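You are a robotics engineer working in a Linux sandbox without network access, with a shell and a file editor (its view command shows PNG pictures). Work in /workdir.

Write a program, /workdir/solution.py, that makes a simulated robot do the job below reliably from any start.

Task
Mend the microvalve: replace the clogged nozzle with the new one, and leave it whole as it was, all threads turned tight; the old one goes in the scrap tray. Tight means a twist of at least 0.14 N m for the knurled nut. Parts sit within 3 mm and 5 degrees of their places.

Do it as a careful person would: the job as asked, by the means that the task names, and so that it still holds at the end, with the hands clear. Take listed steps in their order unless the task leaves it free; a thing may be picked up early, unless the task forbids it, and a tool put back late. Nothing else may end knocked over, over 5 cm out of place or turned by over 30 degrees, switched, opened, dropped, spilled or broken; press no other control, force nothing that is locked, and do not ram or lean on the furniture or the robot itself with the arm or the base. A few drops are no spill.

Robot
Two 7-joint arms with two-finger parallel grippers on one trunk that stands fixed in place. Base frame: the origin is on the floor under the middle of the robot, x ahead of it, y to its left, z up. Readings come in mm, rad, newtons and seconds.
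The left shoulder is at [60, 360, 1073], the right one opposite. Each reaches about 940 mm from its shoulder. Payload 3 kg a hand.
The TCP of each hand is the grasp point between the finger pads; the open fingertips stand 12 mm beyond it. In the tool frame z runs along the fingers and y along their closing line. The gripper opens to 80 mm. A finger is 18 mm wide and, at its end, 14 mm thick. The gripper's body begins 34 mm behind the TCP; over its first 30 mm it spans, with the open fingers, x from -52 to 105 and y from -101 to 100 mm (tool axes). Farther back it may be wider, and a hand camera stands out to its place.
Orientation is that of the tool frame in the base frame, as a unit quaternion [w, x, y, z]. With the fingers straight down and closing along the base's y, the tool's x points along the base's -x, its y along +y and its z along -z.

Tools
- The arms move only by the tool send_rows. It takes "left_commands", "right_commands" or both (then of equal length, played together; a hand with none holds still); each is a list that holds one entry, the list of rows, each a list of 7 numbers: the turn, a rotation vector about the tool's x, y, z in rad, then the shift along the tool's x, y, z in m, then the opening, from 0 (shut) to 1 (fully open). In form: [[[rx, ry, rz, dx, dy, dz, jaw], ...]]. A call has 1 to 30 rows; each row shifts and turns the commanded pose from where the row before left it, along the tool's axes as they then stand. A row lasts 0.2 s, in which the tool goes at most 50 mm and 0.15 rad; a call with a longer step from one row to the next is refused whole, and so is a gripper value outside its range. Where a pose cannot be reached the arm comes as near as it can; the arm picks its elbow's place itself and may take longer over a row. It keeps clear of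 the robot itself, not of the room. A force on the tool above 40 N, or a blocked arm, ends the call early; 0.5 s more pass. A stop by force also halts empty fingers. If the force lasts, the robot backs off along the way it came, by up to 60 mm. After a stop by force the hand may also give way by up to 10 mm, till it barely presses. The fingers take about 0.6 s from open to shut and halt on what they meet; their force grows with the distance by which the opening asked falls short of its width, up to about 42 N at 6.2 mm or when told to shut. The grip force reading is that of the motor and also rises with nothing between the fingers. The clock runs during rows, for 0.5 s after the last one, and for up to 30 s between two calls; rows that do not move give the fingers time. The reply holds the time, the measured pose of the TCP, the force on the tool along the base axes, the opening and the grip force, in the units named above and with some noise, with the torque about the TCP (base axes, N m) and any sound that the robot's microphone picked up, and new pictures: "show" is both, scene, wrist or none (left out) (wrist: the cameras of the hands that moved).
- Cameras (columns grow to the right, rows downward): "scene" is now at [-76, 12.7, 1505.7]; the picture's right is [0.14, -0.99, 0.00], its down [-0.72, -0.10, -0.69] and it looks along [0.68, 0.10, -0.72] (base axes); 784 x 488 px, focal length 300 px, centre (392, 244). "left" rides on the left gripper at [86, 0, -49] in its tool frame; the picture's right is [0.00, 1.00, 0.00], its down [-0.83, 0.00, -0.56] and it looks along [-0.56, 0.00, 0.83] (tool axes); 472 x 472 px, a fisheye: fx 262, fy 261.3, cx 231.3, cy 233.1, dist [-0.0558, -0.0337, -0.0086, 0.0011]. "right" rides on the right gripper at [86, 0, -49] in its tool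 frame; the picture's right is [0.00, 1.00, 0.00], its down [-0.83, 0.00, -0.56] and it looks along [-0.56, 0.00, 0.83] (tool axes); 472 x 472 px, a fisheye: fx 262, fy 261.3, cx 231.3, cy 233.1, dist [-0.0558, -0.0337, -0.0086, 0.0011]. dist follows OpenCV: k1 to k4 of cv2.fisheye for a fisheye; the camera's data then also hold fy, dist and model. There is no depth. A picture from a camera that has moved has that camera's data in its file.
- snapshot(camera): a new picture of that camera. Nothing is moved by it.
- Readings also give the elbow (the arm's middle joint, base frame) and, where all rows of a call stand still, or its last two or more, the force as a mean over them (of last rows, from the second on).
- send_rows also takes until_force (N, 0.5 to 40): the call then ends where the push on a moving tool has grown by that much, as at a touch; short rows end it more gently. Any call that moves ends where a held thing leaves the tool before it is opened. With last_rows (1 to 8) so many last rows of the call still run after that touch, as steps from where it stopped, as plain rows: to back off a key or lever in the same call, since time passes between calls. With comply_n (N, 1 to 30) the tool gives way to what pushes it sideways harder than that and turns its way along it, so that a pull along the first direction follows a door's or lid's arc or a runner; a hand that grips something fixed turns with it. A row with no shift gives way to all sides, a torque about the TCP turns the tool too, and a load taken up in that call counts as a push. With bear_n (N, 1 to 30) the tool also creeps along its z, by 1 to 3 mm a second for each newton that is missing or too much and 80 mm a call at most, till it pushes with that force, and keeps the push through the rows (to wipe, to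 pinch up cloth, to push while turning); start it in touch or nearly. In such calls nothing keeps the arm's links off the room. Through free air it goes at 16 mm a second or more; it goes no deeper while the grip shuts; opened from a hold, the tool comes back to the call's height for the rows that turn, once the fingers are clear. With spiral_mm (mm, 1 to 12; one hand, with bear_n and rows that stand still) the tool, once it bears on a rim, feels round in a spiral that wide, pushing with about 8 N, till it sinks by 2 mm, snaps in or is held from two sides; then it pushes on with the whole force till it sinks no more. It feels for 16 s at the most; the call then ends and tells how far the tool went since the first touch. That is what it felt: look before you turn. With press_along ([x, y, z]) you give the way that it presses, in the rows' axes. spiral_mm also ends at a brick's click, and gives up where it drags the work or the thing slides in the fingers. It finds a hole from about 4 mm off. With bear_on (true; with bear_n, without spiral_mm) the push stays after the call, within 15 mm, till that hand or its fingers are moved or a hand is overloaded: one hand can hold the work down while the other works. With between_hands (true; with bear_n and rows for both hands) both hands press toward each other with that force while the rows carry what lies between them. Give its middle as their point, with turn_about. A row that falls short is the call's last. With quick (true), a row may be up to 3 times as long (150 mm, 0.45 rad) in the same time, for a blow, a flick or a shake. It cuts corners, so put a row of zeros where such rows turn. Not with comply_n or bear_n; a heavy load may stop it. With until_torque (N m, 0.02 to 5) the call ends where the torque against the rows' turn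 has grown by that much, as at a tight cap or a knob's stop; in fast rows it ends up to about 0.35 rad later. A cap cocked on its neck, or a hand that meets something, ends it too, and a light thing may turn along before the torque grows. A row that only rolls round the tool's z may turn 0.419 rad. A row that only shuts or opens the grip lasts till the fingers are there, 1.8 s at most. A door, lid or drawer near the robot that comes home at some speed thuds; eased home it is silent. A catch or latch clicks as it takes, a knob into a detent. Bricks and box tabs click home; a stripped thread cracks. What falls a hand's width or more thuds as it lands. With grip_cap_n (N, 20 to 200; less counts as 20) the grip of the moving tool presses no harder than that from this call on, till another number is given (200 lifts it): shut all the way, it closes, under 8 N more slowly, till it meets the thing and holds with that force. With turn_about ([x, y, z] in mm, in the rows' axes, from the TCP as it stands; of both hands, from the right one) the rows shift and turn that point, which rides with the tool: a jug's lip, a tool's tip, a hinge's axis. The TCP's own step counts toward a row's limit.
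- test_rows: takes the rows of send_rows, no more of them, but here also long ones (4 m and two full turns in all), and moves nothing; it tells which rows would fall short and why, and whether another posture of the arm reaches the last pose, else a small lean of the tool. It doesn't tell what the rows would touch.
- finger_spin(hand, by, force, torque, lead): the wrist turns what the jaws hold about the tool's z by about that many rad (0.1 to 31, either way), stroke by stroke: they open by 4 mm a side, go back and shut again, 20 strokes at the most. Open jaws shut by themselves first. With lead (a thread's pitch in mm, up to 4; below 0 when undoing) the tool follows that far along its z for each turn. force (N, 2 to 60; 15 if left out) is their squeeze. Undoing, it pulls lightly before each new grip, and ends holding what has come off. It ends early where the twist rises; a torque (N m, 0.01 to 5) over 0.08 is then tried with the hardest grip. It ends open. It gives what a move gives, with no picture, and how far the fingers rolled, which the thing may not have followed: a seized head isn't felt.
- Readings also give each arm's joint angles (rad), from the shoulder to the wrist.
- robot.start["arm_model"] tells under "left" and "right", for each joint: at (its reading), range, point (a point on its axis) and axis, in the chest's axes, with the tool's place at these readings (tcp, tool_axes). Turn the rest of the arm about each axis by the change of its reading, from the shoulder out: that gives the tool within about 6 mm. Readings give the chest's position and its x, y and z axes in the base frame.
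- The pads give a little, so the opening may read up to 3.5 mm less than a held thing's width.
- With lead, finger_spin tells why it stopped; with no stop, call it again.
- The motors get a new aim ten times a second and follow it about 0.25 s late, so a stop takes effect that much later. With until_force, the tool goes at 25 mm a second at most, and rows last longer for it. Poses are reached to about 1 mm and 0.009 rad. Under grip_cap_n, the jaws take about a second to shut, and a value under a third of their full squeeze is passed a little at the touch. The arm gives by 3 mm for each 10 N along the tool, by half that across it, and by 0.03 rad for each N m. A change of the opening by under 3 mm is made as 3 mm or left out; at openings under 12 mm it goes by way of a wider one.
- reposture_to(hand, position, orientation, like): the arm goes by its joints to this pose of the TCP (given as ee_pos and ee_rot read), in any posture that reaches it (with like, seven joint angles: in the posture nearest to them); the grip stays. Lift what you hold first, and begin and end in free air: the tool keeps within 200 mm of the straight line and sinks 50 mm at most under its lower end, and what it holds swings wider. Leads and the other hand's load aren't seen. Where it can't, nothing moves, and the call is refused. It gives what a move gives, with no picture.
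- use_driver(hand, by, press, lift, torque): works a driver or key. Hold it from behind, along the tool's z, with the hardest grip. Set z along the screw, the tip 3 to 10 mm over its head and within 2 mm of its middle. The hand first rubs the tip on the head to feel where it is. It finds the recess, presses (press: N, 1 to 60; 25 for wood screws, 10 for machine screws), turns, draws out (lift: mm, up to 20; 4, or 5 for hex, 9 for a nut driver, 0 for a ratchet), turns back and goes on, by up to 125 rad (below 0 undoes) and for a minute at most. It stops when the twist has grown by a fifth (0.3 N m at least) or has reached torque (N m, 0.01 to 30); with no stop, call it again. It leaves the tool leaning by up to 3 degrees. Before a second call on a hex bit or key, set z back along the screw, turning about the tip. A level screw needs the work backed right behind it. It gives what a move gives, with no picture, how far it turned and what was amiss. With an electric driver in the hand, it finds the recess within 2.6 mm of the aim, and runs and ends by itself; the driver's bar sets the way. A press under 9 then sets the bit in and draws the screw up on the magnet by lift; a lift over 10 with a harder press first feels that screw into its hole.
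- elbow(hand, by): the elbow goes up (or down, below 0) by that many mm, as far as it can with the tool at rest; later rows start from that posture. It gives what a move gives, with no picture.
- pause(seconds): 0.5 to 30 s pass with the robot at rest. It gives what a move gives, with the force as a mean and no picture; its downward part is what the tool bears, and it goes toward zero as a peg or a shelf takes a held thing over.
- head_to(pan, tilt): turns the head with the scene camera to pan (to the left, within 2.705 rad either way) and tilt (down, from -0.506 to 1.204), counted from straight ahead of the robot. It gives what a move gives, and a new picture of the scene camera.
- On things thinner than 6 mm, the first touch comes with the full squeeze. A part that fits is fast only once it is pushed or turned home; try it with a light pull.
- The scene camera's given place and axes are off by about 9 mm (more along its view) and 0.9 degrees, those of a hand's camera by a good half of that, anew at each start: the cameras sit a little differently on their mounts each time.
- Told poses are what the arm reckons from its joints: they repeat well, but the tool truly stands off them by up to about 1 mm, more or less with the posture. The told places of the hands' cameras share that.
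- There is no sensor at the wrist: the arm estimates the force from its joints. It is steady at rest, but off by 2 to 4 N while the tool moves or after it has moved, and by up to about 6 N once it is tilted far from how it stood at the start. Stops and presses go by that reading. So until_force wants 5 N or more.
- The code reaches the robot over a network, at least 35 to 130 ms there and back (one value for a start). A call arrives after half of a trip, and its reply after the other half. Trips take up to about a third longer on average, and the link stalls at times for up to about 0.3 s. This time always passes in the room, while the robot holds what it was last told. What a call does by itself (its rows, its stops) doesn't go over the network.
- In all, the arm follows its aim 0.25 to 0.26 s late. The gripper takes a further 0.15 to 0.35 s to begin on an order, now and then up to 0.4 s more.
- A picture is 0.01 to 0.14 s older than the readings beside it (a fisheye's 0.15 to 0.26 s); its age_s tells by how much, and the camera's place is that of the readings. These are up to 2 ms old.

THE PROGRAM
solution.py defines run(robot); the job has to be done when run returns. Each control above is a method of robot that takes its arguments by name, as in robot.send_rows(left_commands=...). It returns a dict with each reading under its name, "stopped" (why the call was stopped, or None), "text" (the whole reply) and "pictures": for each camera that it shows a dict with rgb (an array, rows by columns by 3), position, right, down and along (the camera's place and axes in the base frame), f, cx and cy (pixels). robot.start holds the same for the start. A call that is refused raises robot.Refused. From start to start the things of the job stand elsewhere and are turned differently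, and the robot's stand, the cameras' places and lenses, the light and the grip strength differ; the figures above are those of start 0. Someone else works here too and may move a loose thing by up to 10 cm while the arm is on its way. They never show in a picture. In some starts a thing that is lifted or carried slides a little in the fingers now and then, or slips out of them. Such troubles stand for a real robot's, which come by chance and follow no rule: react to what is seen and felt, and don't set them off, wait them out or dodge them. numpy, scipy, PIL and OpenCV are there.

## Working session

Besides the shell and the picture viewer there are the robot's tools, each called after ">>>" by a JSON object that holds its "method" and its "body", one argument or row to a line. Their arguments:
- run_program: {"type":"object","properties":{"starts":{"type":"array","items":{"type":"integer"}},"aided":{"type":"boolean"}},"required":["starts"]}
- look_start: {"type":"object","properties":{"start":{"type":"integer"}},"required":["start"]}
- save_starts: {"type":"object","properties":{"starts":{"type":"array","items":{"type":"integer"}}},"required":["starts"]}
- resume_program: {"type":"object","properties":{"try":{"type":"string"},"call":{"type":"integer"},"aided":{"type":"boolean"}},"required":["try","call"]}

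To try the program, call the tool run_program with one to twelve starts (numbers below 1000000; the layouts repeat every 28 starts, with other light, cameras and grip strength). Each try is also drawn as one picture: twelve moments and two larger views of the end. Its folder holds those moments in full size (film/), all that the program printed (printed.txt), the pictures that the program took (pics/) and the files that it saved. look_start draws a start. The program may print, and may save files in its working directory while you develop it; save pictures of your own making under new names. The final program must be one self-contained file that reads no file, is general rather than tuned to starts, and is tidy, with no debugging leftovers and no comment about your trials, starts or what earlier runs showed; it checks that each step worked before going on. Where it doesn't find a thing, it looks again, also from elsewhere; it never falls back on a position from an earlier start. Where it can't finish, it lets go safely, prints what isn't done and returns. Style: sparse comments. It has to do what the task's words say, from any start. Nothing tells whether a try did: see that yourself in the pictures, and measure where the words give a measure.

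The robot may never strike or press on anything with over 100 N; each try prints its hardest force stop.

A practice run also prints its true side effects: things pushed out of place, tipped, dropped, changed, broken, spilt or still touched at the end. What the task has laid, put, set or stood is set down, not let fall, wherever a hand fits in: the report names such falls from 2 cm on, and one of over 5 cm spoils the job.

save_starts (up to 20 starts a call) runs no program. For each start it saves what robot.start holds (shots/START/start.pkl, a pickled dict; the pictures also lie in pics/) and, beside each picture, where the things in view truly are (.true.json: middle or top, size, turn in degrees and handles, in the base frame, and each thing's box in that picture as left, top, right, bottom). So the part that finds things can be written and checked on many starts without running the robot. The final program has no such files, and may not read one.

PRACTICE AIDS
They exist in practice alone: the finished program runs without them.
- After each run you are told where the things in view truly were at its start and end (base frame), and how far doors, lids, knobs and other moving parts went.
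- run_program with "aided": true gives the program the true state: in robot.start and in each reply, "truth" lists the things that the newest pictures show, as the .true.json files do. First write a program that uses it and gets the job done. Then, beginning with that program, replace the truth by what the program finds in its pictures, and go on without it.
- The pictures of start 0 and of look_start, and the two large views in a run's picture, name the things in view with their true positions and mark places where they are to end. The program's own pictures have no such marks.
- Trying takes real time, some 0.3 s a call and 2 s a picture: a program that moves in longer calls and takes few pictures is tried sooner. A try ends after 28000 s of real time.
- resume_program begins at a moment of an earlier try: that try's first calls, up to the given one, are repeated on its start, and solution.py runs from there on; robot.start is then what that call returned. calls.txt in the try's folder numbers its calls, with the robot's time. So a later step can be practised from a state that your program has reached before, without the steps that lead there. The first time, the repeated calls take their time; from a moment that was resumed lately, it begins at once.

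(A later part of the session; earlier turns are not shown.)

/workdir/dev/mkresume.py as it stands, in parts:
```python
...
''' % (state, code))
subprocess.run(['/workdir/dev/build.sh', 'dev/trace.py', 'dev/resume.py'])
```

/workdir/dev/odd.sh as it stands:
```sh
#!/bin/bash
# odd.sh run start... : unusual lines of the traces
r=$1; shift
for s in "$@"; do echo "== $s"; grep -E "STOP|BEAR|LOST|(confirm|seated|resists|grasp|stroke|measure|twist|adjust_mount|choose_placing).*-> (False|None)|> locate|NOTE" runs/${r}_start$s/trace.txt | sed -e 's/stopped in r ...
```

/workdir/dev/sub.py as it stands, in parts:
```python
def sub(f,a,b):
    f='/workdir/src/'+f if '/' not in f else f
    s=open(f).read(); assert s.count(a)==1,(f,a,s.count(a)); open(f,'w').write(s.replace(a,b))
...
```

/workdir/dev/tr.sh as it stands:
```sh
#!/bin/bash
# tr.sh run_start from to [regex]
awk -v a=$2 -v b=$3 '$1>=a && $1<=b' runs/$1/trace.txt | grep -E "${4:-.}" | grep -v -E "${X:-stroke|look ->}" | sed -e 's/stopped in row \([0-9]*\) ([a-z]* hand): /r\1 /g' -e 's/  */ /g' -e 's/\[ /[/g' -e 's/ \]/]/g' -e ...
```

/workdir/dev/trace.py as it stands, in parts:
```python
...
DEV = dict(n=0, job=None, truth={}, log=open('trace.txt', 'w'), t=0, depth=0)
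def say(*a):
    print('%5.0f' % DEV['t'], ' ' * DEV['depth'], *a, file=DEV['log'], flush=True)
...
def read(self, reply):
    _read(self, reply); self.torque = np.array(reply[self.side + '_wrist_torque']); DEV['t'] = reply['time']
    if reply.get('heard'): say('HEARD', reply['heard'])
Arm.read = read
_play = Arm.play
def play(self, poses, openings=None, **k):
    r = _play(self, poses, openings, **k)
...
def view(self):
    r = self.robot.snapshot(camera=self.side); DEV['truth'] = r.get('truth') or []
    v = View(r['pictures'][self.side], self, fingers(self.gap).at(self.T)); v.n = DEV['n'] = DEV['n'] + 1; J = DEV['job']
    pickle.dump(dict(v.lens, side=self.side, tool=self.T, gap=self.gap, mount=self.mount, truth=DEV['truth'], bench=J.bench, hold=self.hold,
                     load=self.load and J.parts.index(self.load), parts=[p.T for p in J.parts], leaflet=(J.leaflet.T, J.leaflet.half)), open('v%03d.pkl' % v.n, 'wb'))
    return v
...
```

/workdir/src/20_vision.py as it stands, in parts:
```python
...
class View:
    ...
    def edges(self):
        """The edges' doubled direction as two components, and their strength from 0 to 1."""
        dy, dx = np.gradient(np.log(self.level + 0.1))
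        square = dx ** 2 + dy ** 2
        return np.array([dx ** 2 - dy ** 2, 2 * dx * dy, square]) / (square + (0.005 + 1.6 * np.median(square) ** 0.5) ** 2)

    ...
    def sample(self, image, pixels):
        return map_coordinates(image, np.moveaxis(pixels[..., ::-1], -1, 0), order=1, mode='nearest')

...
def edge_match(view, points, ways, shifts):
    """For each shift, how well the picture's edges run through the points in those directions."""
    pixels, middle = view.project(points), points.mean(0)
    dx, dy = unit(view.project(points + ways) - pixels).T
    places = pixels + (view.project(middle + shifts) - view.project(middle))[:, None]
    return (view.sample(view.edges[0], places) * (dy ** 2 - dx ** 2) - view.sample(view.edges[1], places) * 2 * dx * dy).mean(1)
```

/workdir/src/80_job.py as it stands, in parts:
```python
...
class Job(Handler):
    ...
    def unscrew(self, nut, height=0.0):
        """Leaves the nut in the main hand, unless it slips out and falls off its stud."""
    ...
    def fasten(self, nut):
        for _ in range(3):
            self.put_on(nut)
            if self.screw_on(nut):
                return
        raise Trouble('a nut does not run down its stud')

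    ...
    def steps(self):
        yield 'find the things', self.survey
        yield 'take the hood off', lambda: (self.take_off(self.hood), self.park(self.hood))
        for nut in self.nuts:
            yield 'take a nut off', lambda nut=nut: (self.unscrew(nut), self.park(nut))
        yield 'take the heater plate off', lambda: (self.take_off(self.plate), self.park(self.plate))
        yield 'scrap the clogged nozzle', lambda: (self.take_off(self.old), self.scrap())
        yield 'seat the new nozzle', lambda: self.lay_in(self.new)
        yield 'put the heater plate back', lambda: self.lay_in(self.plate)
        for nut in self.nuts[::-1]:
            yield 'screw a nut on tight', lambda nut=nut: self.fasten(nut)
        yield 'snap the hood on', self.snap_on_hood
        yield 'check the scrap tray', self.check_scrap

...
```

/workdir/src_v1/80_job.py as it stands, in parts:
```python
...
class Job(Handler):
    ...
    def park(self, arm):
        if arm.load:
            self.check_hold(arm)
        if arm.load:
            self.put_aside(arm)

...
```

>>> {"method": "run_program", "body": {
  "starts": [338,370,372,374,375,380,381,382,383,387,389,391],
  "aided": true
}}

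```text
start 338: the program ran to its end; ended at 954 s after 407 calls; force stops 0; side effects: none; picture: runs/041_start338/film.png
truly, at the start (base frame, mm): nozzle middle [671.0, 99.0, 728.0], turned -103.0 degrees; nozzle hood middle [624.0, 45.0, 802.0], turned -45.0 degrees; scrap top [593.0, -126.0, 724.0], turned -8.0 degrees; scrap tray middle [593.0, -126.0, 731.0], turned -8.0 degrees; leaflet middle [830.0, 124.0, 853.0], turned -47.0 degrees
truly, at the end (base frame, mm): nozzle hood middle [624.0, 45.0, 802.0], turned -45.0 degrees; clogged nozzle middle [593.0, -128.0, 738.0], turned -60.0 degrees; scrap top [593.0, -126.0, 724.0], turned -8.0 degrees
truly, parts that move: door lever turns from 0 (shut) to 40 (open) degrees: -0 at the start, -0 to -0 on the way, -0 at the end
real 1258 s, 37 pictures

start 370: the program ran to its end; ended at 834 s after 341 calls; force stops 0; side effects: none; picture: runs/041_start370/film.png
truly, at the start (base frame, mm): nozzle middle [797.0, -152.0, 734.0], turned -69.0 degrees; nozzle hood middle [660.0, 80.0, 802.0], turned -45.0 degrees; scrap top [662.0, -81.0, 724.0], turned -110.0 degrees; scrap tray middle [662.0, -81.0, 731.0], turned -110.0 degrees; leaflet middle [854.0, 220.0, 853.0], turned -41.0 degrees
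truly, at the end (base frame, mm): nozzle middle [660.0, 80.0, 800.0], turned 15.0 degrees; nozzle hood middle [660.0, 80.0, 802.0], turned -45.0 degrees; clogged nozzle middle [664.0, -82.0, 738.0], turned -60.0 degrees; scrap top [662.0, -81.0, 724.0], turned -110.0 degrees
real 1123 s, 29 pictures

start 372: the program ran to its end; ended at 794 s after 333 calls; force stops 0; side effects: none; picture: runs/041_start372/film.png
truly, at the start (base frame, mm): nozzle middle [480.0, -137.0, 734.0], turned -73.0 degrees; nozzle hood middle [523.0, 140.0, 802.0], turned -90.0 degrees; scrap top [388.0, -61.0, 724.0], turned 168.0 degrees; scrap tray middle [388.0, -61.0, 731.0], turned 168.0 degrees; leaflet middle [775.0, 112.0, 853.0], turned -96.0 degrees
truly, at the end (base frame, mm): nozzle hood middle [523.0, 140.0, 802.0], turned -90.0 degrees; clogged nozzle middle [387.0, -61.0, 738.0], turned -120.0 degrees; scrap top [388.0, -61.0, 724.0], turned 168.0 degrees
real 1027 s, 27 pictures

start 374: the program ran to its end; ended at 800 s after 339 calls; force stops 0; side effects: none; picture: runs/041_start374/film.png
truly, at the start (base frame, mm): nozzle middle [765.0, 91.0, 734.0], turned -83.0 degrees; nozzle hood middle [660.0, 80.0, 802.0], turned -45.0 degrees; scrap top [672.0, -97.0, 724.0], turned -34.0 degrees; scrap tray middle [672.0, -97.0, 731.0], turned -34.0 degrees; leaflet middle [811.0, 313.0, 853.0], turned -52.0 degrees
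truly, at the end (base frame, mm): nozzle hood middle [660.0, 80.0, 802.0], turned -45.0 degrees; clogged nozzle middle [674.0, -98.0, 738.0], turned -60.0 degrees; scrap top [672.0, -97.0, 724.0], turned -34.0 degrees
real 1050 s, 27 pictures

start 375: the program ran to its end; ended at 938 s after 413 calls; force stops 0; side effects: none; picture: runs/041_start375/film.png
truly, at the start (base frame, mm): nozzle middle [614.0, 147.0, 734.0], turned -167.0 degrees; nozzle hood middle [660.0, 80.0, 802.0], turned -45.0 degrees; scrap top [654.0, -65.0, 724.0], turned -23.0 degrees; scrap tray middle [654.0, -65.0, 731.0], turned -23.0 degrees
truly, at the end (base frame, mm): nozzle middle [660.0, 80.0, 800.0], turned -105.0 degrees; nozzle hood middle [660.0, 80.0, 802.0], turned -45.0 degrees; clogged nozzle middle [656.0, -66.0, 738.0], turned -75.0 degrees; scrap top [654.0, -65.0, 724.0], turned -23.0 degrees
real 1169 s, 41 pictures

start 380: the program ran to its end; ended at 868 s after 354 calls; force stops 0; side effects: none; picture: runs/041_start380/film.png
truly, at the start (base frame, mm): nozzle middle [746.0, 12.0, 740.0], turned 171.0 degrees; nozzle hood middle [589.0, 80.0, 802.0], turned -45.0 degrees; scrap top [560.0, -80.0, 724.0], turned -29.0 degrees; leaflet middle [712.0, 311.0, 853.0], turned -48.0 degrees; scrap tray middle [560.0, -80.0, 731.0], turned -29.0 degrees
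truly, at the end (base frame, mm): nozzle middle [589.0, 80.0, 800.0], turned -105.0 degrees; nozzle hood middle [589.0, 80.0, 802.0], turned -45.0 degrees; clogged nozzle middle [562.0, -81.0, 738.0], turned -60.0 degrees; scrap top [560.0, -80.0, 724.0], turned -29.0 degrees
real 1104 s, 29 pictures

start 381: the program ran to its end; ended at 801 s after 333 calls; force stops 1, the hardest at 40 N; side effects: none; picture: runs/041_start381/film.png
truly, at the start (base frame, mm): nozzle middle [397.0, 42.0, 734.0], turned 84.0 degrees; nozzle hood middle [473.0, 90.0, 802.0], turned -90.0 degrees; scrap top [385.0, -96.0, 724.0], turned -68.0 degrees; leaflet middle [725.0, -14.0, 853.0], turned -102.0 degrees; scrap tray middle [385.0, -96.0, 731.0], turned -68.0 degrees
truly, at the end (base frame, mm): nozzle hood middle [473.0, 90.0, 802.0], turned -90.0 degrees; clogged nozzle middle [385.0, -96.0, 738.0], turned -105.0 degrees; scrap top [385.0, -96.0, 724.0], turned -68.0 degrees
real 1079 s, 27 pictures

start 382: the program ran to its end; ended at 960 s after 419 calls; force stops 0; side effects: none; picture: runs/041_start382/film.png
truly, at the start (base frame, mm): nozzle middle [745.0, 165.0, 734.0], turned -9.0 degrees; nozzle hood middle [660.0, 80.0, 802.0], turned -45.0 degrees; scrap top [703.0, -68.0, 724.0], turned -158.0 degrees; leaflet middle [853.0, 280.0, 853.0], turned -36.0 degrees; scrap tray middle [703.0, -68.0, 731.0], turned -158.0 degrees
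truly, at the end (base frame, mm): nozzle hood middle [660.0, 80.0, 802.0], turned -45.0 degrees; clogged nozzle middle [704.0, -69.0, 738.0], turned -60.0 degrees; scrap top [703.0, -68.0, 724.0], turned -158.0 degrees
real 1192 s, 44 pictures

start 383: the program ran to its end; ended at 915 s after 385 calls; force stops 0; side effects: none; picture: runs/041_start383/film.png
truly, at the start (base frame, mm): nozzle middle [740.0, 71.0, 734.0], turned 55.0 degrees; nozzle hood middle [660.0, 9.0, 802.0], turned -45.0 degrees; scrap top [691.0, -154.0, 724.0], turned 110.0 degrees; scrap tray middle [691.0, -154.0, 731.0], turned 110.0 degrees; leaflet middle [893.0, 127.0, 853.0], turned -50.0 degrees
truly, at the end (base frame, mm): nozzle middle [660.0, 10.0, 800.0], turned 135.0 degrees; nozzle hood middle [660.0, 9.0, 802.0], turned -45.0 degrees; clogged nozzle middle [693.0, -156.0, 738.0], turned -60.0 degrees; scrap top [691.0, -154.0, 724.0], turned 110.0 degrees
truly, parts that move: door lever turns from 0 (shut) to 40 (open) degrees: -0 at the start, -0 to -0 on the way, -0 at the end
real 1139 s, 34 pictures

start 387: the program ran to its end; ended at 856 s after 364 calls; force stops 0; side effects: none; picture: runs/041_start387/film.png
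truly, at the start (base frame, mm): nozzle middle [799.0, 54.0, 734.0], turned -45.0 degrees; nozzle hood middle [624.0, 45.0, 802.0], turned -45.0 degrees; scrap top [548.0, -108.0, 724.0], turned -47.0 degrees; scrap tray middle [548.0, -108.0, 731.0], turned -47.0 degrees
truly, at the end (base frame, mm): nozzle middle [624.0, 45.0, 800.0], turned 15.0 degrees; nozzle hood middle [624.0, 45.0, 802.0], turned -45.0 degrees; clogged nozzle middle [549.0, -108.0, 738.0], turned -60.0 degrees; scrap top [548.0, -108.0, 724.0], turned -47.0 degrees
truly, parts that move: door lever turns from 0 (shut) to 40 (open) degrees: -0 at the start, -0 to -0 on the way, -0 at the end
real 1119 s, 30 pictures

start 389: the program ran to its end; ended at 825 s after 337 calls; force stops 0; side effects: none; picture: runs/041_start389/film.png
truly, at the start (base frame, mm): nozzle middle [558.0, -23.0, 734.0], turned -75.0 degrees; nozzle hood middle [589.0, 80.0, 802.0], turned -45.0 degrees; scrap top [634.0, -91.0, 724.0], turned 41.0 degrees; leaflet middle [780.0, 230.0, 853.0], turned -36.0 degrees; scrap tray middle [634.0, -91.0, 731.0], turned 41.0 degrees
truly, at the end (base frame, mm): nozzle middle [589.0, 80.0, 800.0], turned -45.0 degrees; nozzle hood middle [589.0, 80.0, 802.0], turned -45.0 degrees; clogged nozzle middle [635.0, -92.0, 738.0], turned -60.0 degrees; scrap top [634.0, -91.0, 724.0], turned 41.0 degrees
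real 1087 s, 29 pictures

start 391: the program ran to its end; ended at 869 s after 367 calls; force stops 0; side effects: none; picture: runs/041_start391/film.png
truly, at the start (base frame, mm): nozzle middle [863.0, -112.0, 734.0], turned 50.0 degrees; nozzle hood middle [660.0, 80.0, 802.0], turned -45.0 degrees; scrap top [688.0, -80.0, 724.0], turned 102.0 degrees; scrap tray middle [688.0, -80.0, 731.0], turned 102.0 degrees
truly, at the end (base frame, mm): nozzle middle [660.0, 80.0, 800.0], turned 74.0 degrees; nozzle hood middle [660.0, 80.0, 802.0], turned -45.0 degrees; clogged nozzle middle [689.0, -81.0, 738.0], turned -60.0 degrees; scrap top [688.0, -80.0, 724.0], turned 102.0 degrees
real 1098 s, 32 pictures
```

```bash
cd /workdir && N=14 W=130 dev/odd.sh 041 338 370 372 374 375 380 381 382 383 387 389 391 | grep -v "NOTE twist [01]$\|> locate new nozzle"; for s in 338 370 372 374 375 380 381 382 383 387 389 391; do grep -m1 "> insert" runs/041_start$s/trace.txt | awk '{printf $4" "}'; done; echo; for r in 041_start381 040_start353 040_start357 036_start313; do echo $r; grep -E "f\[[^]]*[3-9][0-9]\.[0-9]* *\]|above 40|40 N" runs/$r/trace.txt | cut -c1-170 | head -3; done
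```

```text
== 338
 474 NOTE unreachable R <[ -12. -197.4 17.9] h-105 p-50>
 474 NOTE unreachable R <[ -12. -197.4 17.9] h-105 p-50>
 474 NOTE unreachable R <[ -12. -197.4 17.9] h-105 p-50>
== 370
== 372
== 374
== 375
 480 confirm heater plate v26 -> False <[ 230.3 -189.4 4.5] y-74 t0@50> err[-14. -67. 0.4] dyaw1 truetilt0
 480 > locate heater plate
 509 > locate heater plate
== 380
== 381
== 382
 196 STOP <[ -98.5 -144.9 128. ] h33 p-0> j34 gap0.0 f[-0.2 1.1 -0.2] r7 the held thing left thud
 197 > locate nut
 663 confirm nut v32 -> False <[ -16.9 -119.4 9.8] y-23 t50@-23>
 692 > locate nut
 734 > locate nut
== 383
== 387
 484 BEAR <[ 30.7 0. 106.4] h-179 p0> j47 gap20.3 f[-1.2 -0.1 -0.5] r3 it sank and bears a 'the right tool went since the first to
== 389
== 391
R R L L R R L L R R R R 
041_start381
040_start353
040_start357
036_start313
```

```bash
cd /workdir && grep -oE "stopped in row [0-9]+ \([a-z]+ hand\): .*" runs/041_start381/trace.txt | sed 's/row [0-9]*//' | sort | uniq -c; grep -E "feel|resists|push" runs/041_start381/trace.txt | cut -c1-190 | tail -22
```

```text
      1 stopped in  (left hand): the force on the to 
     13 stopped in  (left hand): the force on the too 
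      2 stopped in  (left hand): the torque grew by t he amount asked; the commanded pose is now the measured one
  326    feel <[ 270.3 -170.2    6.7] h-30 p-0> 6 -> True <[ 269.3 -170.7   14.2] h-30 p-0> j35 gap23.5 f[0.3 1.4 1.3] stopped in row 9 (left hand): the force on the too 
  340   feel <[ 0.   0.  80.5] h30 p-0> 7 -> False <[-0.1  0.1 80.4] h30 p0> j17 gap28.6 f[0.2 0.8 1.8]  
  352    feel <[186.  -87.6  10.4] h15 p-0> 6 -> True <[186.  -87.7  18.3] h15 p0> j27 gap16.2 f[0.3 0.7 1.4] stopped in row 9 (left hand): the force on the too 
  377   feel <[ 48.5 -74.8  14.5] h84 p-0> 7 -> False <[ 48.6 -74.8  14.8] h84 p0> j14 gap31.3 f[ 0.3  1.6 -0.4]  
  388    feel <[ 0.5  0.6 77.1] h30 p1> 6 -> True <[ 0.7  0.5 80.8] h30 p1> j13 gap16.2 f[0.6 1.3 1.3] stopped in row 4 (left hand): the force on the too 
  401   feel <[ 269.4 -170.8   14. ] h-30 p0> 7 -> False <[ 268.8 -170.7   13.9] h-30 p0> j32 gap38.3 f[0.  0.6 0.7]  
  416    feel <[-0.2  0.2 86.3] h-0 p-0> 6 -> True <[ 0.3 -0.2 90.4] h-0 p-0> j19 gap23.5 f[0.3 1.  0.9] stopped in row 8 (left hand): the force on the too 
  427   feel <[270.3  50.2  15.5] h45 p-0> 7 -> False <[270.6  49.9  15.4] h45 p-0> j15 gap35.4 f[ 1.6  1.3 -0.2]  
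  439    feel <[29.8  0.1 96.7] h0 p-0> 6 -> True <[ 30.3  -0.3 106.1] h0 p0> j21 gap19.7 f[0.2 1.3 1.7] stopped in row 5 (left hand): the force on the too 
  573   resists L nut -> True <[ 30.3   0.1 100. ] h51 p-0> j13 gap19.7 f[0.2 0.  1.6] stopped in row 2 (left hand): the torque grew by t he amount asked; the commanded pose is now the measu
  583   feel <[ 30.1   0.1 101. ] h0 p-0> -> True <[ 29.9   0.2 111. ] h0 p-0> j21 gap0.0 f[1.7 0.3 0.7] stopped in row 5 (left hand): the force on the too 
  593   feel <[270.3 -10.9  15.5] h-0 p0> 7 -> False <[270.7 -11.6  15.4] h0 p-0> j23 gap34.0 f[0.4 1.9 2.4]  
  607    feel <[-29.6  -0.4  97. ] h0 p-0> 6 -> True <[-29.4   0.1 106.5] h-0 p-0> j21 gap19.7 f[0.6 1.  1.6] stopped in row 5 (left hand): the force on the too 
  739   resists L nut -> True <[-30.   -0.1  99.9] h41 p-0> j13 gap19.7 f[0.6 2.  1. ] stopped in row 3 (left hand): the torque grew by t he amount asked; the commanded pose is now the measu
  749   feel <[-29.8   0.2 101. ] h0 p-0> -> True <[-30.4   0.2 111.4] h0 p-0> j19 gap0.0 f[0.3 0.6 1. ] stopped in row 5 (left hand): the force on the too 
  759    feel <[ -30.1 -130.5   34. ] h-0 p-0> 7 -> False <[ -30.1 -130.4   33.1] h-0 p-0> j32 gap47.8 f[1.2 1.1 0.5]  
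  772     feel <[ 0.1  0.2 89.5] h0 p-1> 6 -> True <[ 0.3  0.5 92.6] h0 p-1> j21 gap33.8 f[-0.2  1.6  2.2] stopped in row 13 (left hand): the force on the to 
  773    push <[ 0.5  0.5 92.4] h0 p-1> j21 gap33.8 f[-1.5  2.2  5.8]  
  774    push <[ 0.6  0.3 92.2] h0 p-0> j21 gap33.8 f[-0.9  3.1 10.3]  
  776    push <[ 0.5  0.5 92.1] h0 p-0> j21 gap33.8 f[-1.4  2.5 15.4]  
  777    push <[ 0.  -0.1 91.2] h0 p-0> j21 gap33.8 f[-2.5  3.7 16.4]  snap
  787   feel <[  0.   0. 108.] h0 p-0> -> True <[  0.1   0.4 118.2] h0 p-0> j24 gap0.0 f[-0.2  2.3  0.6] stopped in row 5 (left hand): the force on the too 
```

```bash
cd /workdir && cat > /tmp/e.py <<'EOF'
exec(open('dev/sub.py').read())
sub('dev/trace.py', "    if reply.get('heard'): say('HEARD', reply['heard'])\n", """    if reply.get('heard'): say('HEARD', reply['heard'])
    key = ''.join(c for c in str(reply.get('stopped')) if not c.isdigit()).replace('left', '').replace('right', '')
    if reply.get('stopped') and key not in DEV.setdefault('keys', set()): DEV['keys'].add(key); say('TEXT', reply['stopped'])
""")
sub('src/20_vision.py', """    return (view.sample(view.edges[0], places) * (dy ** 2 - dx ** 2) - view.sample(view.edges[1], places) * 2 * dx * dy).mean(1)
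""", """    cosine, sine = (view.sample(image, places) for image in view.edges[:2])
    return (cosine * (dy ** 2 - dx ** 2) - sine * 2 * dx * dy).mean(1)
""")
sub('src/80_job.py', """        for nut in self.nuts:
            yield 'take a nut off', lambda nut=nut: (self.unscrew(nut), self.park(nut))
""", """        for which, nut in zip(('first', 'second'), self.nuts):
            yield f'take the {which} nut off', lambda nut=nut: (self.unscrew(nut), self.park(nut))
""")
sub('src/80_job.py', """        for nut in self.nuts[::-1]:
            yield 'screw a nut on tight', lambda nut=nut: self.fasten(nut)
""", """        for which, nut in zip(('second', 'first'), self.nuts[::-1]):
            yield f'screw the {which} nut on tight', lambda nut=nut: self.fasten(nut)
""")
EOF
python3 /tmp/e.py; dev/build.sh dev/trace.py
```

```text
1931 solution.py
```

>>> {"method": "run_program", "body": {
  "starts": [393,395,396,397,399,401,405,407,409,412,413,418],
  "aided": true
}}

```text
start 393: the program ran to its end; ended at 889 s after 364 calls; force stops 0; side effects: none; picture: runs/042_start393/film.png
truly, at the start (base frame, mm): nozzle middle [580.0, -13.0, 728.0], turned 165.0 degrees; nozzle hood middle [660.0, 9.0, 802.0], turned -45.0 degrees; scrap top [656.0, -159.0, 724.0], turned 111.0 degrees; leaflet middle [736.0, 216.0, 853.0], turned -45.0 degrees; scrap tray middle [656.0, -159.0, 731.0], turned 111.0 degrees
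truly, at the end (base frame, mm): nozzle middle [660.0, 9.0, 800.0], turned -105.0 degrees; nozzle hood middle [660.0, 9.0, 802.0], turned -45.0 degrees; clogged nozzle middle [657.0, -161.0, 738.0], turned -60.0 degrees; scrap top [656.0, -159.0, 724.0], turned 111.0 degrees
truly, parts that move: door lever turns from 0 (shut) to 40 (open) degrees: -0 at the start, -0 to -0 on the way, -0 at the end
real 1079 s, 30 pictures

start 395: the program ran to its end; ended at 865 s after 351 calls; force stops 0; side effects: none; picture: runs/042_start395/film.png
truly, at the start (base frame, mm): nozzle middle [812.0, 137.0, 734.0], turned -149.0 degrees; nozzle hood middle [660.0, 151.0, 802.0], turned -45.0 degrees; scrap top [644.0, -12.0, 724.0], turned 12.0 degrees; scrap tray middle [644.0, -12.0, 731.0], turned 12.0 degrees; leaflet middle [800.0, 370.0, 853.0], turned -55.0 degrees
truly, at the end (base frame, mm): nozzle hood middle [660.0, 151.0, 802.0], turned -45.0 degrees; clogged nozzle middle [644.0, -12.0, 738.0], turned -60.0 degrees; scrap top [644.0, -12.0, 724.0], turned 12.0 degrees
real 1030 s, 30 pictures

start 396: the program ran to its end; ended at 908 s after 385 calls; force stops 0; side effects: none; picture: runs/042_start396/film.png
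truly, at the start (base frame, mm): nozzle middle [504.0, 57.0, 737.0], turned -12.0 degrees; nozzle hood middle [624.0, 45.0, 802.0], turned -45.0 degrees; scrap top [689.0, -137.0, 724.0], turned -69.0 degrees; scrap tray middle [689.0, -137.0, 731.0], turned -69.0 degrees
truly, at the end (base frame, mm): nozzle middle [625.0, 45.0, 800.0], turned 15.0 degrees; nozzle hood middle [624.0, 45.0, 802.0], turned -45.0 degrees; clogged nozzle middle [689.0, -139.0, 732.0], turned 149.0 degrees; scrap top [691.0, -140.0, 724.0], turned -71.0 degrees; door lever middle [573.0, 801.0, 1021.0], turned to -0.0 degrees (shut 0.0, open 40.0)
truly, parts that move: door lever turns from 0 (shut) to 40 (open) degrees: -0 at the start, -0 to -0 on the way, -0 at the end
real 1049 s, 34 pictures

start 397: the program ran to its end; ended at 886 s after 350 calls; force stops 0; side effects: none; picture: runs/042_start397/film.png
truly, at the start (base frame, mm): nozzle middle [574.0, -402.0, 734.0], turned -37.0 degrees; nozzle hood middle [473.0, -310.0, 802.0], turned -90.0 degrees; scrap top [355.0, -475.0, 724.0], turned 20.0 degrees; scrap tray middle [355.0, -475.0, 731.0], turned 20.0 degrees; leaflet middle [756.0, -403.0, 853.0], turned -107.0 degrees
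truly, at the end (base frame, mm): nozzle middle [473.0, -309.0, 800.0], turned 30.0 degrees; nozzle hood middle [473.0, -310.0, 802.0], turned -90.0 degrees; clogged nozzle middle [355.0, -477.0, 738.0], turned -120.0 degrees; scrap top [355.0, -475.0, 724.0], turned 20.0 degrees; scrap tray middle [355.0, -475.0, 731.0], turned 20.0 degrees
real 1055 s, 27 pictures

start 399: the program ran to its end; ended at 875 s after 376 calls; force stops 0; side effects: none; picture: runs/042_start399/film.png
truly, at the start (base frame, mm): nozzle middle [872.0, -193.0, 734.0], turned -121.0 degrees; nozzle hood middle [660.0, 9.0, 802.0], turned -45.0 degrees; scrap top [753.0, -179.0, 724.0], turned -32.0 degrees; leaflet middle [807.0, 242.0, 853.0], turned -61.0 degrees; scrap tray middle [753.0, -179.0, 731.0], turned -32.0 degrees
truly, at the end (base frame, mm): nozzle middle [660.0, 10.0, 800.0], turned -45.0 degrees; nozzle hood middle [660.0, 9.0, 802.0], turned -45.0 degrees; clogged nozzle middle [756.0, -179.0, 738.0], turned -60.0 degrees; scrap top [753.0, -179.0, 724.0], turned -32.0 degrees
real 1073 s, 34 pictures

start 401: the program ran to its end; ended at 891 s after 385 calls; force stops 0; side effects: none; picture: runs/042_start401/film.png
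truly, at the start (base frame, mm): nozzle middle [859.0, -46.0, 734.0], turned 27.0 degrees; nozzle hood middle [660.0, 9.0, 802.0], turned -45.0 degrees; scrap top [680.0, -170.0, 724.0], turned -168.0 degrees; scrap tray middle [680.0, -170.0, 731.0], turned -168.0 degrees; leaflet middle [776.0, 251.0, 853.0], turned -31.0 degrees
truly, at the end (base frame, mm): nozzle middle [660.0, 9.0, 800.0], turned 75.0 degrees; nozzle hood middle [660.0, 9.0, 802.0], turned -45.0 degrees; clogged nozzle middle [682.0, -172.0, 738.0], turned -60.0 degrees; scrap top [680.0, -170.0, 724.0], turned -168.0 degrees
truly, parts that move: door lever turns from 0 (shut) to 40 (open) degrees: -0 at the start, -0 to -0 on the way, -0 at the end
real 1113 s, 36 pictures

start 405: the program ran to its end; ended at 832 s after 347 calls; force stops 0; side effects: none; picture: runs/042_start405/film.png
truly, at the start (base frame, mm): nozzle middle [731.0, -88.0, 734.0], turned 126.0 degrees; nozzle hood middle [660.0, 9.0, 802.0], turned -45.0 degrees; scrap top [609.0, -156.0, 724.0], turned -30.0 degrees; scrap tray middle [609.0, -156.0, 731.0], turned -30.0 degrees; leaflet middle [796.0, 195.0, 853.0], turned -45.0 degrees
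truly, at the end (base frame, mm): nozzle middle [660.0, 9.0, 800.0], turned 135.0 degrees; nozzle hood middle [660.0, 9.0, 802.0], turned -45.0 degrees; clogged nozzle middle [611.0, -157.0, 738.0], turned -60.0 degrees; scrap top [609.0, -156.0, 724.0], turned -30.0 degrees
truly, parts that move: door lever turns from 0 (shut) to 40 (open) degrees: -0 at the start, -0 to -0 on the way, -0 at the end
real 993 s, 31 pictures

start 407: the program ran to its end; ended at 863 s after 368 calls; force stops 0; side effects: none; picture: runs/042_start407/film.png
truly, at the start (base frame, mm): nozzle middle [550.0, -124.0, 734.0], turned 62.0 degrees; nozzle hood middle [660.0, 9.0, 802.0], turned -45.0 degrees; scrap top [692.0, -149.0, 724.0], turned -13.0 degrees; leaflet middle [862.0, 130.0, 853.0], turned -55.0 degrees; scrap tray middle [692.0, -149.0, 731.0], turned -13.0 degrees
truly, at the end (base frame, mm): nozzle middle [660.0, 10.0, 800.0], turned 135.0 degrees; nozzle hood middle [660.0, 9.0, 802.0], turned -45.0 degrees; clogged nozzle middle [694.0, -150.0, 738.0], turned -61.0 degrees; scrap top [692.0, -149.0, 724.0], turned -13.0 degrees
truly, parts that move: door lever turns from 0 (shut) to 40 (open) degrees: -0 at the start, -0 to -0 on the way, -0 at the end
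real 1070 s, 33 pictures

start 409: the program ran to its end; ended at 815 s after 334 calls; force stops 0; side effects: none; picture: runs/042_start409/film.png
truly, at the start (base frame, mm): nozzle middle [397.0, 42.0, 734.0], turned 84.0 degrees; nozzle hood middle [473.0, 90.0, 802.0], turned -90.0 degrees; scrap top [385.0, -96.0, 724.0], turned -68.0 degrees; leaflet middle [725.0, -14.0, 853.0], turned -102.0 degrees; scrap tray middle [385.0, -96.0, 731.0], turned -68.0 degrees
truly, at the end (base frame, mm): nozzle hood middle [473.0, 90.0, 802.0], turned -90.0 degrees; clogged nozzle middle [386.0, -97.0, 738.0], turned -105.0 degrees; scrap top [385.0, -96.0, 724.0], turned -68.0 degrees
real 988 s, 27 pictures

start 412: the program ran to its end; ended at 631 s after 330 calls; force stops 0; side effects: none; picture: runs/042_start412/film.png
truly, at the start (base frame, mm): nozzle middle [466.0, 121.0, 728.0], turned -165.0 degrees; nozzle hood middle [523.0, 40.0, 802.0], turned -90.0 degrees; scrap top [389.0, -117.0, 724.0], turned -69.0 degrees; leaflet middle [723.0, 2.0, 853.0], turned -97.0 degrees; scrap tray middle [389.0, -117.0, 731.0], turned -69.0 degrees
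truly, at the end (base frame, mm): nozzle middle [466.0, 121.0, 728.0], turned -165.0 degrees; heater plate middle [523.0, 40.0, 800.0], turned -90.0 degrees; nozzle hood middle [473.0, -230.0, 744.0], turned -120.0 degrees; knurled nut middle [523.0, 70.0, 818.0], turned 33.0 degrees; knurled nut middle [523.0, 10.0, 812.0], turned -90.0 degrees; clogged nozzle middle [523.0, 40.0, 800.0], turned -90.0 degrees; scrap top [389.0, -117.0, 724.0], turned -69.0 degrees
Stopped: the nut was not found. Not done: take the first nut off, take the second nut off, take the heater plate off, scrap the clogged nozzle, seat the new nozzle, put the heater plate back, screw the second nut on tight, screw the first nut on tight, snap the hood on, check the scrap tray
real 711 s, 87 pictures

start 413: the program ran to its end; ended at 1091 s after 483 calls; force stops 0; side effects: none; picture: runs/042_start413/film.png
truly, at the start (base frame, mm): nozzle middle [679.0, 73.0, 730.0], turned -119.0 degrees; nozzle hood middle [766.0, 45.0, 802.0], turned -45.0 degrees; scrap top [830.0, -150.0, 724.0], turned -29.0 degrees; scrap tray middle [830.0, -150.0, 731.0], turned -29.0 degrees
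truly, at the end (base frame, mm): heater plate middle [766.0, 45.0, 800.0], turned -46.0 degrees; nozzle hood middle [766.0, 45.0, 802.0], turned -45.0 degrees; knurled nut middle [745.0, 66.0, 812.0], turned 155.0 degrees; clogged nozzle middle [830.0, -151.0, 738.0], turned -74.0 degrees; scrap top [830.0, -150.0, 724.0], turned -29.0 degrees
real 1204 s, 47 pictures

start 418: the program ran to its end; ended at 886 s after 361 calls; force stops 0; side effects: none; picture: runs/042_start418/film.png
truly, at the start (base frame, mm): nozzle middle [667.0, 114.0, 742.0], turned 29.0 degrees; nozzle hood middle [695.0, 45.0, 802.0], turned -45.0 degrees; scrap top [598.0, -37.0, 724.0], turned -39.0 degrees; scrap tray middle [598.0, -37.0, 731.0], turned -39.0 degrees
truly, at the end (base frame, mm): nozzle middle [695.0, 45.0, 800.0], turned 75.0 degrees; nozzle hood middle [695.0, 45.0, 802.0], turned -45.0 degrees; clogged nozzle middle [599.0, -36.0, 738.0], turned -45.0 degrees; scrap top [598.0, -37.0, 724.0], turned -39.0 degrees
real 1039 s, 32 pictures
```

```bash
cd /workdir && N=70 dev/tr.sh 042_start412 70 260
```

```text
 78 feel <[-30. 0. 100.5] h180 p-0> 7 -> False <[-29.8 -0.5 101.3] h180 p0> j52 gap30.8 
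 182 feel <[-29.3 -0.6 111.8] h-128 p-0> 7 -> False <[-29.2 -0.4 112.7] h-128 p-0> j61 gap20.0 
 183 > put_aside R
 183 choose_grasp -> (0.1,R,<[30. -130. 15.5] h165 p0> open34 grip20 hold[0. 0. 8.5]) 
 183 > set_down R <[30. -130. 15.5] h-120 p-0>
 185 TEXT r1 the held thing left the tool; the commanded pose is now the measured one
 185 STOP <[-29.2 -0.5 127.8] h-128 p-0> j62 gap0.0 r1 the held thing left 
 186 > locate nut
 202 measure nut (v9,v10) [51. 37.3 7.] -> (0,None) m0.00
 206 measure nut (v9,v10,v11) [51. 37.3 7.] -> (0.1,<[43.1 36.9 15.] y94 t0@0>) m0.13 err[37.4 -12.5 -76.9] dyaw-26 tt0
 206 > withdraw R
 220 untwist <[480.2 -184.1 402.9] h90 p-0> -> None NOTE twist 1
 234 measure nut (v12,v13) [-90. -48.5 9.8] -> (0,None) m0.00
 241 measure nut (v12,v13,v14) [-90. -48.5 9.8] -> (0,None) m0.00
 256 measure nut (v16,v17) [-111. 37. 10.3] -> (0,None) m0.00
```

```bash
cd /workdir && cat src/80_job.py
```

```text
# ---------------------------------------------------------------- the job

SWEEP = 52.0
STROKE_LEAD = THREAD_PITCH * 2 * SWEEP / 360
RUNNING_GRIP, HARDEST_PUSH, TIGHT = 30.0, 34.0, 0.18  # N, N, N m


class Job(Handler):
    def seated_grasp(self, part, heading=None):
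        """The fitting grasp of a part that sits on the valve."""
        shape, grip = part.shape, part.shape.grips[0]
        heading = self.work_heading(self.main)[0] + shape.flats if heading is None else heading
        tool = pose(part.middle + Z * shape.hold[2, 3], hand_axes(heading))
        return Grasp(tool, grip.width + 12, grip, inv(tool) @ part.T)

    def take_off(self, part):
        """Lifts a part off the valve and leaves it in the main hand, unless it slips out."""
        arm = self.use(self.main)
        for _ in range(4):
            seat, grasp = part.T, self.seated_grasp(part)
            arm.opening = grasp.opening
            self.travel(arm, self.hover(part, grasp.tool))
            if self.take(arm, part, grasp) and self.lift(arm, part.shape.entry + 10):
                part.fitted = False
                return
            if part.lost:
                arm.jaws(grasp.opening)
                part.T = seat
                if not self.seated(part):
                    return
        raise Trouble(f'the {part.name} does not come off')

    def seated(self, part):
        """Whether the pictures show the part in its place on the valve."""
        seat = part.T = self.bench @ part.seat
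        if not self.confirm(part, self.main.view()):
            self.locate(part)
        part.fitted = np.linalg.norm(part.middle - seat[:3, 3]) < 3.5 and angle_between(part.T[:3, 2], Z) < 8
        part.T, part.lost = seat if part.fitted else part.T, False
        return part.fitted

    def stroke(self, arm, point, way, cap):
        """Opens, swings back, grips and turns the nut; way 1 undoes it. Ends holding."""
        middle, wide = self.work_heading(arm)[0], NUT.grips[0].width + 7
        start, end = middle - way * SWEEP, middle + way * SWEEP
        now = middle + wrap(bearing(-arm.aim[:3, 0]) - middle)
        back = [pose(arm.aim[:3, 3], hand_axes(h)) for h in np.linspace(now, start, 2 + int(abs(now - start) / 21.5))[1:]]
        back += [pose(point, hand_axes(start))] * 2
        forth = [pose(point, hand_axes(h)) for h in np.linspace(start, end, 6)]
        forth += [shifted(forth[-1], Z * way * STROKE_LEAD)] * 2
        done = arm.play([arm.aim] + back + forth, [wide] * (1 + len(back)) + [0.0] * len(forth), grip_cap_n=cap)
        return done and arm.holds(NUT.grips[0])

    def spin(self, arm, nut, way, height, count, cap):
        """Strokes from that height over the nut's seat. Returns the height reached, or None if the jaws find no nut."""
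        misses, seat = 0, apply(self.bench, nut.seat[:3, 3])
        while count > 0 and misses < 3:
            if self.stroke(arm, nut.middle + Z * (NUT.hold[2, 3] + height), way, cap):
                across = arm.T[:3, 1] * [1, 1, 0]
                offset = nut.middle - seat + 0.5 * across * (across @ (arm.T - arm.aim)[:3, 3])
                nut.T = pose(seat + np.clip(offset, -2, 2))
                height = float(np.clip(height + way * STROKE_LEAD, 0, THREAD_LENGTH))
                count -= 1
            else:
                misses += 1
        return height if count == 0 else None

    def reach_nut(self, arm, nut, height):
        """Brings the open jaws round a nut at that height on its stud. False if something is in their way."""
        tool = shifted(self.seated_grasp(nut).tool, Z * height)
        arm.opening = NUT.grips[0].width + 10
        self.travel(arm, shifted(tool, Z * 25))
        arm.go(shifted(tool, Z * 15), exact=True)
        if all(arm.feel(tool, force) and arm.T[2, 3] > tool[2, 3] + 3 for force in (7, 9)):
            arm.go(shifted(tool, Z * 25))
            return False
        return True

    def unscrew(self, nut, height=0.0):
        """Leaves the nut in the main hand, unless it slips out and falls off its stud."""
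        arm, grip = self.use(self.main), NUT.grips[0]
        if not self.reach_nut(arm, nut, height):
            raise Trouble('the fingers do not get round a nut')
        count = int((THREAD_LENGTH - height) / STROKE_LEAD) + 2
        for _ in range(10):
            reached, count = self.spin(arm, nut, 1, height, count, HARDEST_GRIP), 2
            if reached is None:
                break
            height, tool, seat = reached, arm.aim, nut.T
            arm.load, arm.grip, arm.hold = nut, grip, NUT.hold
            if not arm.feel(shifted(tool, Z * 5), 7) and arm.T[2, 3] > tool[2, 3] + 3.5 and self.lift(arm, 15):
                nut.fitted = False
                return
            if self.carrying(arm):
                arm.load = None
                arm.go(tool)
                continue
            nut.T = seat
            if not (self.reach_nut(arm, nut, height) and arm.grasp(grip)):
                break
            nut.fitted, nut.lost = True, False
        else:
            raise Trouble('a nut does not come off')
        self.leave_stud(arm, nut)

    def leave_stud(self, arm, nut):
        """Backs away from a stud on which the jaws found no nut."""
        arm.jaws(NUT.grips[0].width + 7)
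        arm.go(shifted(arm.aim, Z * 25))
        nut.T = pose([*nut.middle[:2], self.level + NUT.top])
        nut.fitted, nut.lost = False, True

    def resists(self, arm, nut):
        """Whether the wrist feels the full twist when the hardest grip tries to turn the nut on."""
        headings = self.work_heading(arm)[0] + np.arange(SWEEP, -SWEEP, -5)
        start, *turning = (self.seated_grasp(nut, heading).tool for heading in headings)
        arm.jaws(NUT.grips[0].width + 7)
        if not (arm.go(start) and arm.grasp(NUT.grips[0])):
            return False
        return not arm.play(turning, until_torque=TIGHT) and 'torque' in arm.reply['stopped']

    def screw_on(self, nut):
        """Runs down a nut that rests on its stud, and checks its twist and its height."""
        arm, height = self.main, THREAD_LENGTH
        arm.load, nut.T = None, self.bench @ nut.seat
        for _ in range(3):
            if (self.spin(arm, nut, -1, height, int(height / STROKE_LEAD) + 2, RUNNING_GRIP) is None
                    or self.spin(arm, nut, -1, 0, 4, HARDEST_GRIP) is None):
                self.leave_stud(arm, nut)
                return False
            tight = any(self.resists(arm, nut) for _ in range(3))
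            arm.jaws(NUT.grips[0].width + 7)
            arm.go(shifted(arm.aim, Z * 22))
            top = self.touch_top(arm, nut.middle + Z * NUT.top, self.work_heading(arm)[0])
            if top is None:
                raise Trouble('a nut is not felt on its stud')
            height = float(np.clip(top - nut.middle[2] - NUT.top, 0, THREAD_LENGTH))
            if tight and height < 1.2:
                return True
            if not self.reach_nut(arm, nut, height):
                break
        self.unscrew(nut, height)
        return False

    def fasten(self, nut):
        for _ in range(3):
            self.put_on(nut)
            if self.screw_on(nut):
                return
        raise Trouble('a nut does not run down its stud')

    def insert(self, arm):
        """Lowers the load into its place, feeling round for it if it lands on the rim."""
        shape, tool = arm.load.shape, self.seat_pose(arm.load, arm.hold)
        home = {NUT: THREAD_LENGTH + 2.5, HOOD: 5.0}.get(shape, 2.5)
        arm.go(shifted(tool, Z * (shape.entry + 5)), exact=True)
        for force, search in ((6, False), (9, False), (6, True), (9, False), (6, True)):
            if search:
                arm.play([arm.aim] * 3, bear_n=8, spiral_mm=4)
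            arm.feel(pose([*arm.aim[:2, 3], tool[2, 3] - 3], tool[:3, :3]), force)
            if not self.carrying(arm):
                return False
            if arm.T[2, 3] < tool[2, 3] + home:
                return True
        self.lift(arm, shape.entry + 10)
        return False

    def put_on(self, part):
        """Fetches a part and brings it to its place on the valve; ends holding it there."""
        for _ in range(10):
            arm = self.pick_up(part)
            if self.ready(arm) and self.travel(arm, shifted(self.seat_pose(part, arm.hold), Z * (part.shape.entry + 18))):
                self.check_hold(arm)
                if self.carrying(arm) and self.ready(arm) and self.insert(arm):
                    part.fitted = True
                    return
            if self.carrying(arm):
                self.put_aside(arm)
        raise Trouble(f'the {part.name} does not go into its place')

    def lay_in(self, part):
        for _ in range(3):
            self.put_on(part)
            self.let_go(self.main)
            if self.seated(part):
                return
        raise Trouble(f'the {part.name} does not stay in its place')

    def press(self, arm):
        """Pushes straight down from a touch, harder step by step, till something snaps."""
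        start, rest = arm.aim, arm.force
        for _ in range(12):
            push = arm.force - rest
            if 'snap' in arm.sounds or np.linalg.norm(arm.force) > HARDEST_PUSH:
                break
            if not arm.play([shifted(arm.aim, [*push[:2] / 10, -2.0 if push[2] < 25 else -1.2])] * 3):
                break
        arm.play(arm.line(arm.aim, pose([*arm.T[:2, 3], start[2, 3] - 1], start[:3, :3]), 5))

    def snap_on_hood(self):
        arm, hood = self.main, self.hood
        arm.sounds = ''
        self.put_on(hood)
        self.press(arm)
        self.let_go(arm)
        hood.T = self.bench @ hood.seat
        middle = hood.middle + Z * HOOD.top
        for _ in range(3):
            top = self.touch_top(arm, middle, self.work_heading(arm)[0])
            if top is None or top > middle[2] + 5:
                break
            if top < middle[2] + (1.2 if 'snap' in arm.sounds else 0.6):
                return
            arm.sounds = ''
            arm.feel(shifted(arm.aim, -Z * 30))
            self.press(arm)
        raise Trouble('the hood has not snapped home')

    def in_tray(self):
        """Looks whether the clogged nozzle lies in the scrap tray."""
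        if self.old.lost:
            self.locate(self.old)
        local = np.abs(apply(inv(self.tray.T), self.old.middle))
        return local[0] < 50 and local[1] < 40 and local[2] < 15

    def scrap(self):
        """Takes the clogged nozzle to the tray, by way of the bench if it has to change hands."""
        favourite = self.main
        for _ in range(10):
            if not any(arm.load for arm in self.arms) and self.in_tray():
                return
            arm = self.pick_up(self.old, favourite)
            spots = lattice((-25, 0, 25), (-15, 0, 15), [-7])
            _, tool = next(self.placings(arm, np.linalg.norm(spots, axis=1) / 4, apply(self.tray.T, spots)), (0, None))
            if tool is None:
                favourite = next(other for other in self.arms if other is not arm)
                self.put_aside(arm, favourite)
            elif self.travel(arm, shifted(tool, Z * 75)):
                if self.confirm(self.tray, arm.view()):
                    self.set_down(arm, tool)
                else:
                    self.locate(self.tray)
            self.carrying(arm)
        raise Trouble('the clogged nozzle is not in the scrap tray')

    def check_scrap(self):
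        if not any(self.confirm(self.old, view) for view in self.looks(self.old, self.old.middle, 2)):
            self.old.lost = True
            self.locate(self.tray)
            self.scrap()

    def steps(self):
        yield 'find the things', self.survey
        yield 'take the hood off', lambda: (self.take_off(self.hood), self.park(self.hood))
        for which, nut in zip(('first', 'second'), self.nuts):
            yield f'take the {which} nut off', lambda nut=nut: (self.unscrew(nut), self.park(nut))
        yield 'take the heater plate off', lambda: (self.take_off(self.plate), self.park(self.plate))
        yield 'scrap the clogged nozzle', lambda: (self.take_off(self.old), self.scrap())
        yield 'seat the new nozzle', lambda: self.lay_in(self.new)
        yield 'put the heater plate back', lambda: self.lay_in(self.plate)
        for which, nut in zip(('second', 'first'), self.nuts[::-1]):
            yield f'screw the {which} nut on tight', lambda nut=nut: self.fasten(nut)
        yield 'snap the hood on', self.snap_on_hood
        yield 'check the scrap tray', self.check_scrap

    def clear_hands(self):
        for arm in self.arms:
            try:
                if self.bench is not None and self.carrying(arm):
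                    self.put_aside(arm)
                arm.jaws(max(arm.gap, 40.0))
                self.withdraw(arm)
            except (Trouble, self.robot.Refused) as trouble:
                print(f'The {arm.side} hand is not clear: {trouble}.')


def run(robot):
    job = Job(robot)
    steps = list(job.steps())
    for done, (_, step) in enumerate(steps):
        try:
            step()
        except (Trouble, robot.Refused) as trouble:
            print(f'Stopped: {trouble}. Not done:', ', '.join(name for name, _ in steps[done:]))
            break
    job.clear_hands()
```

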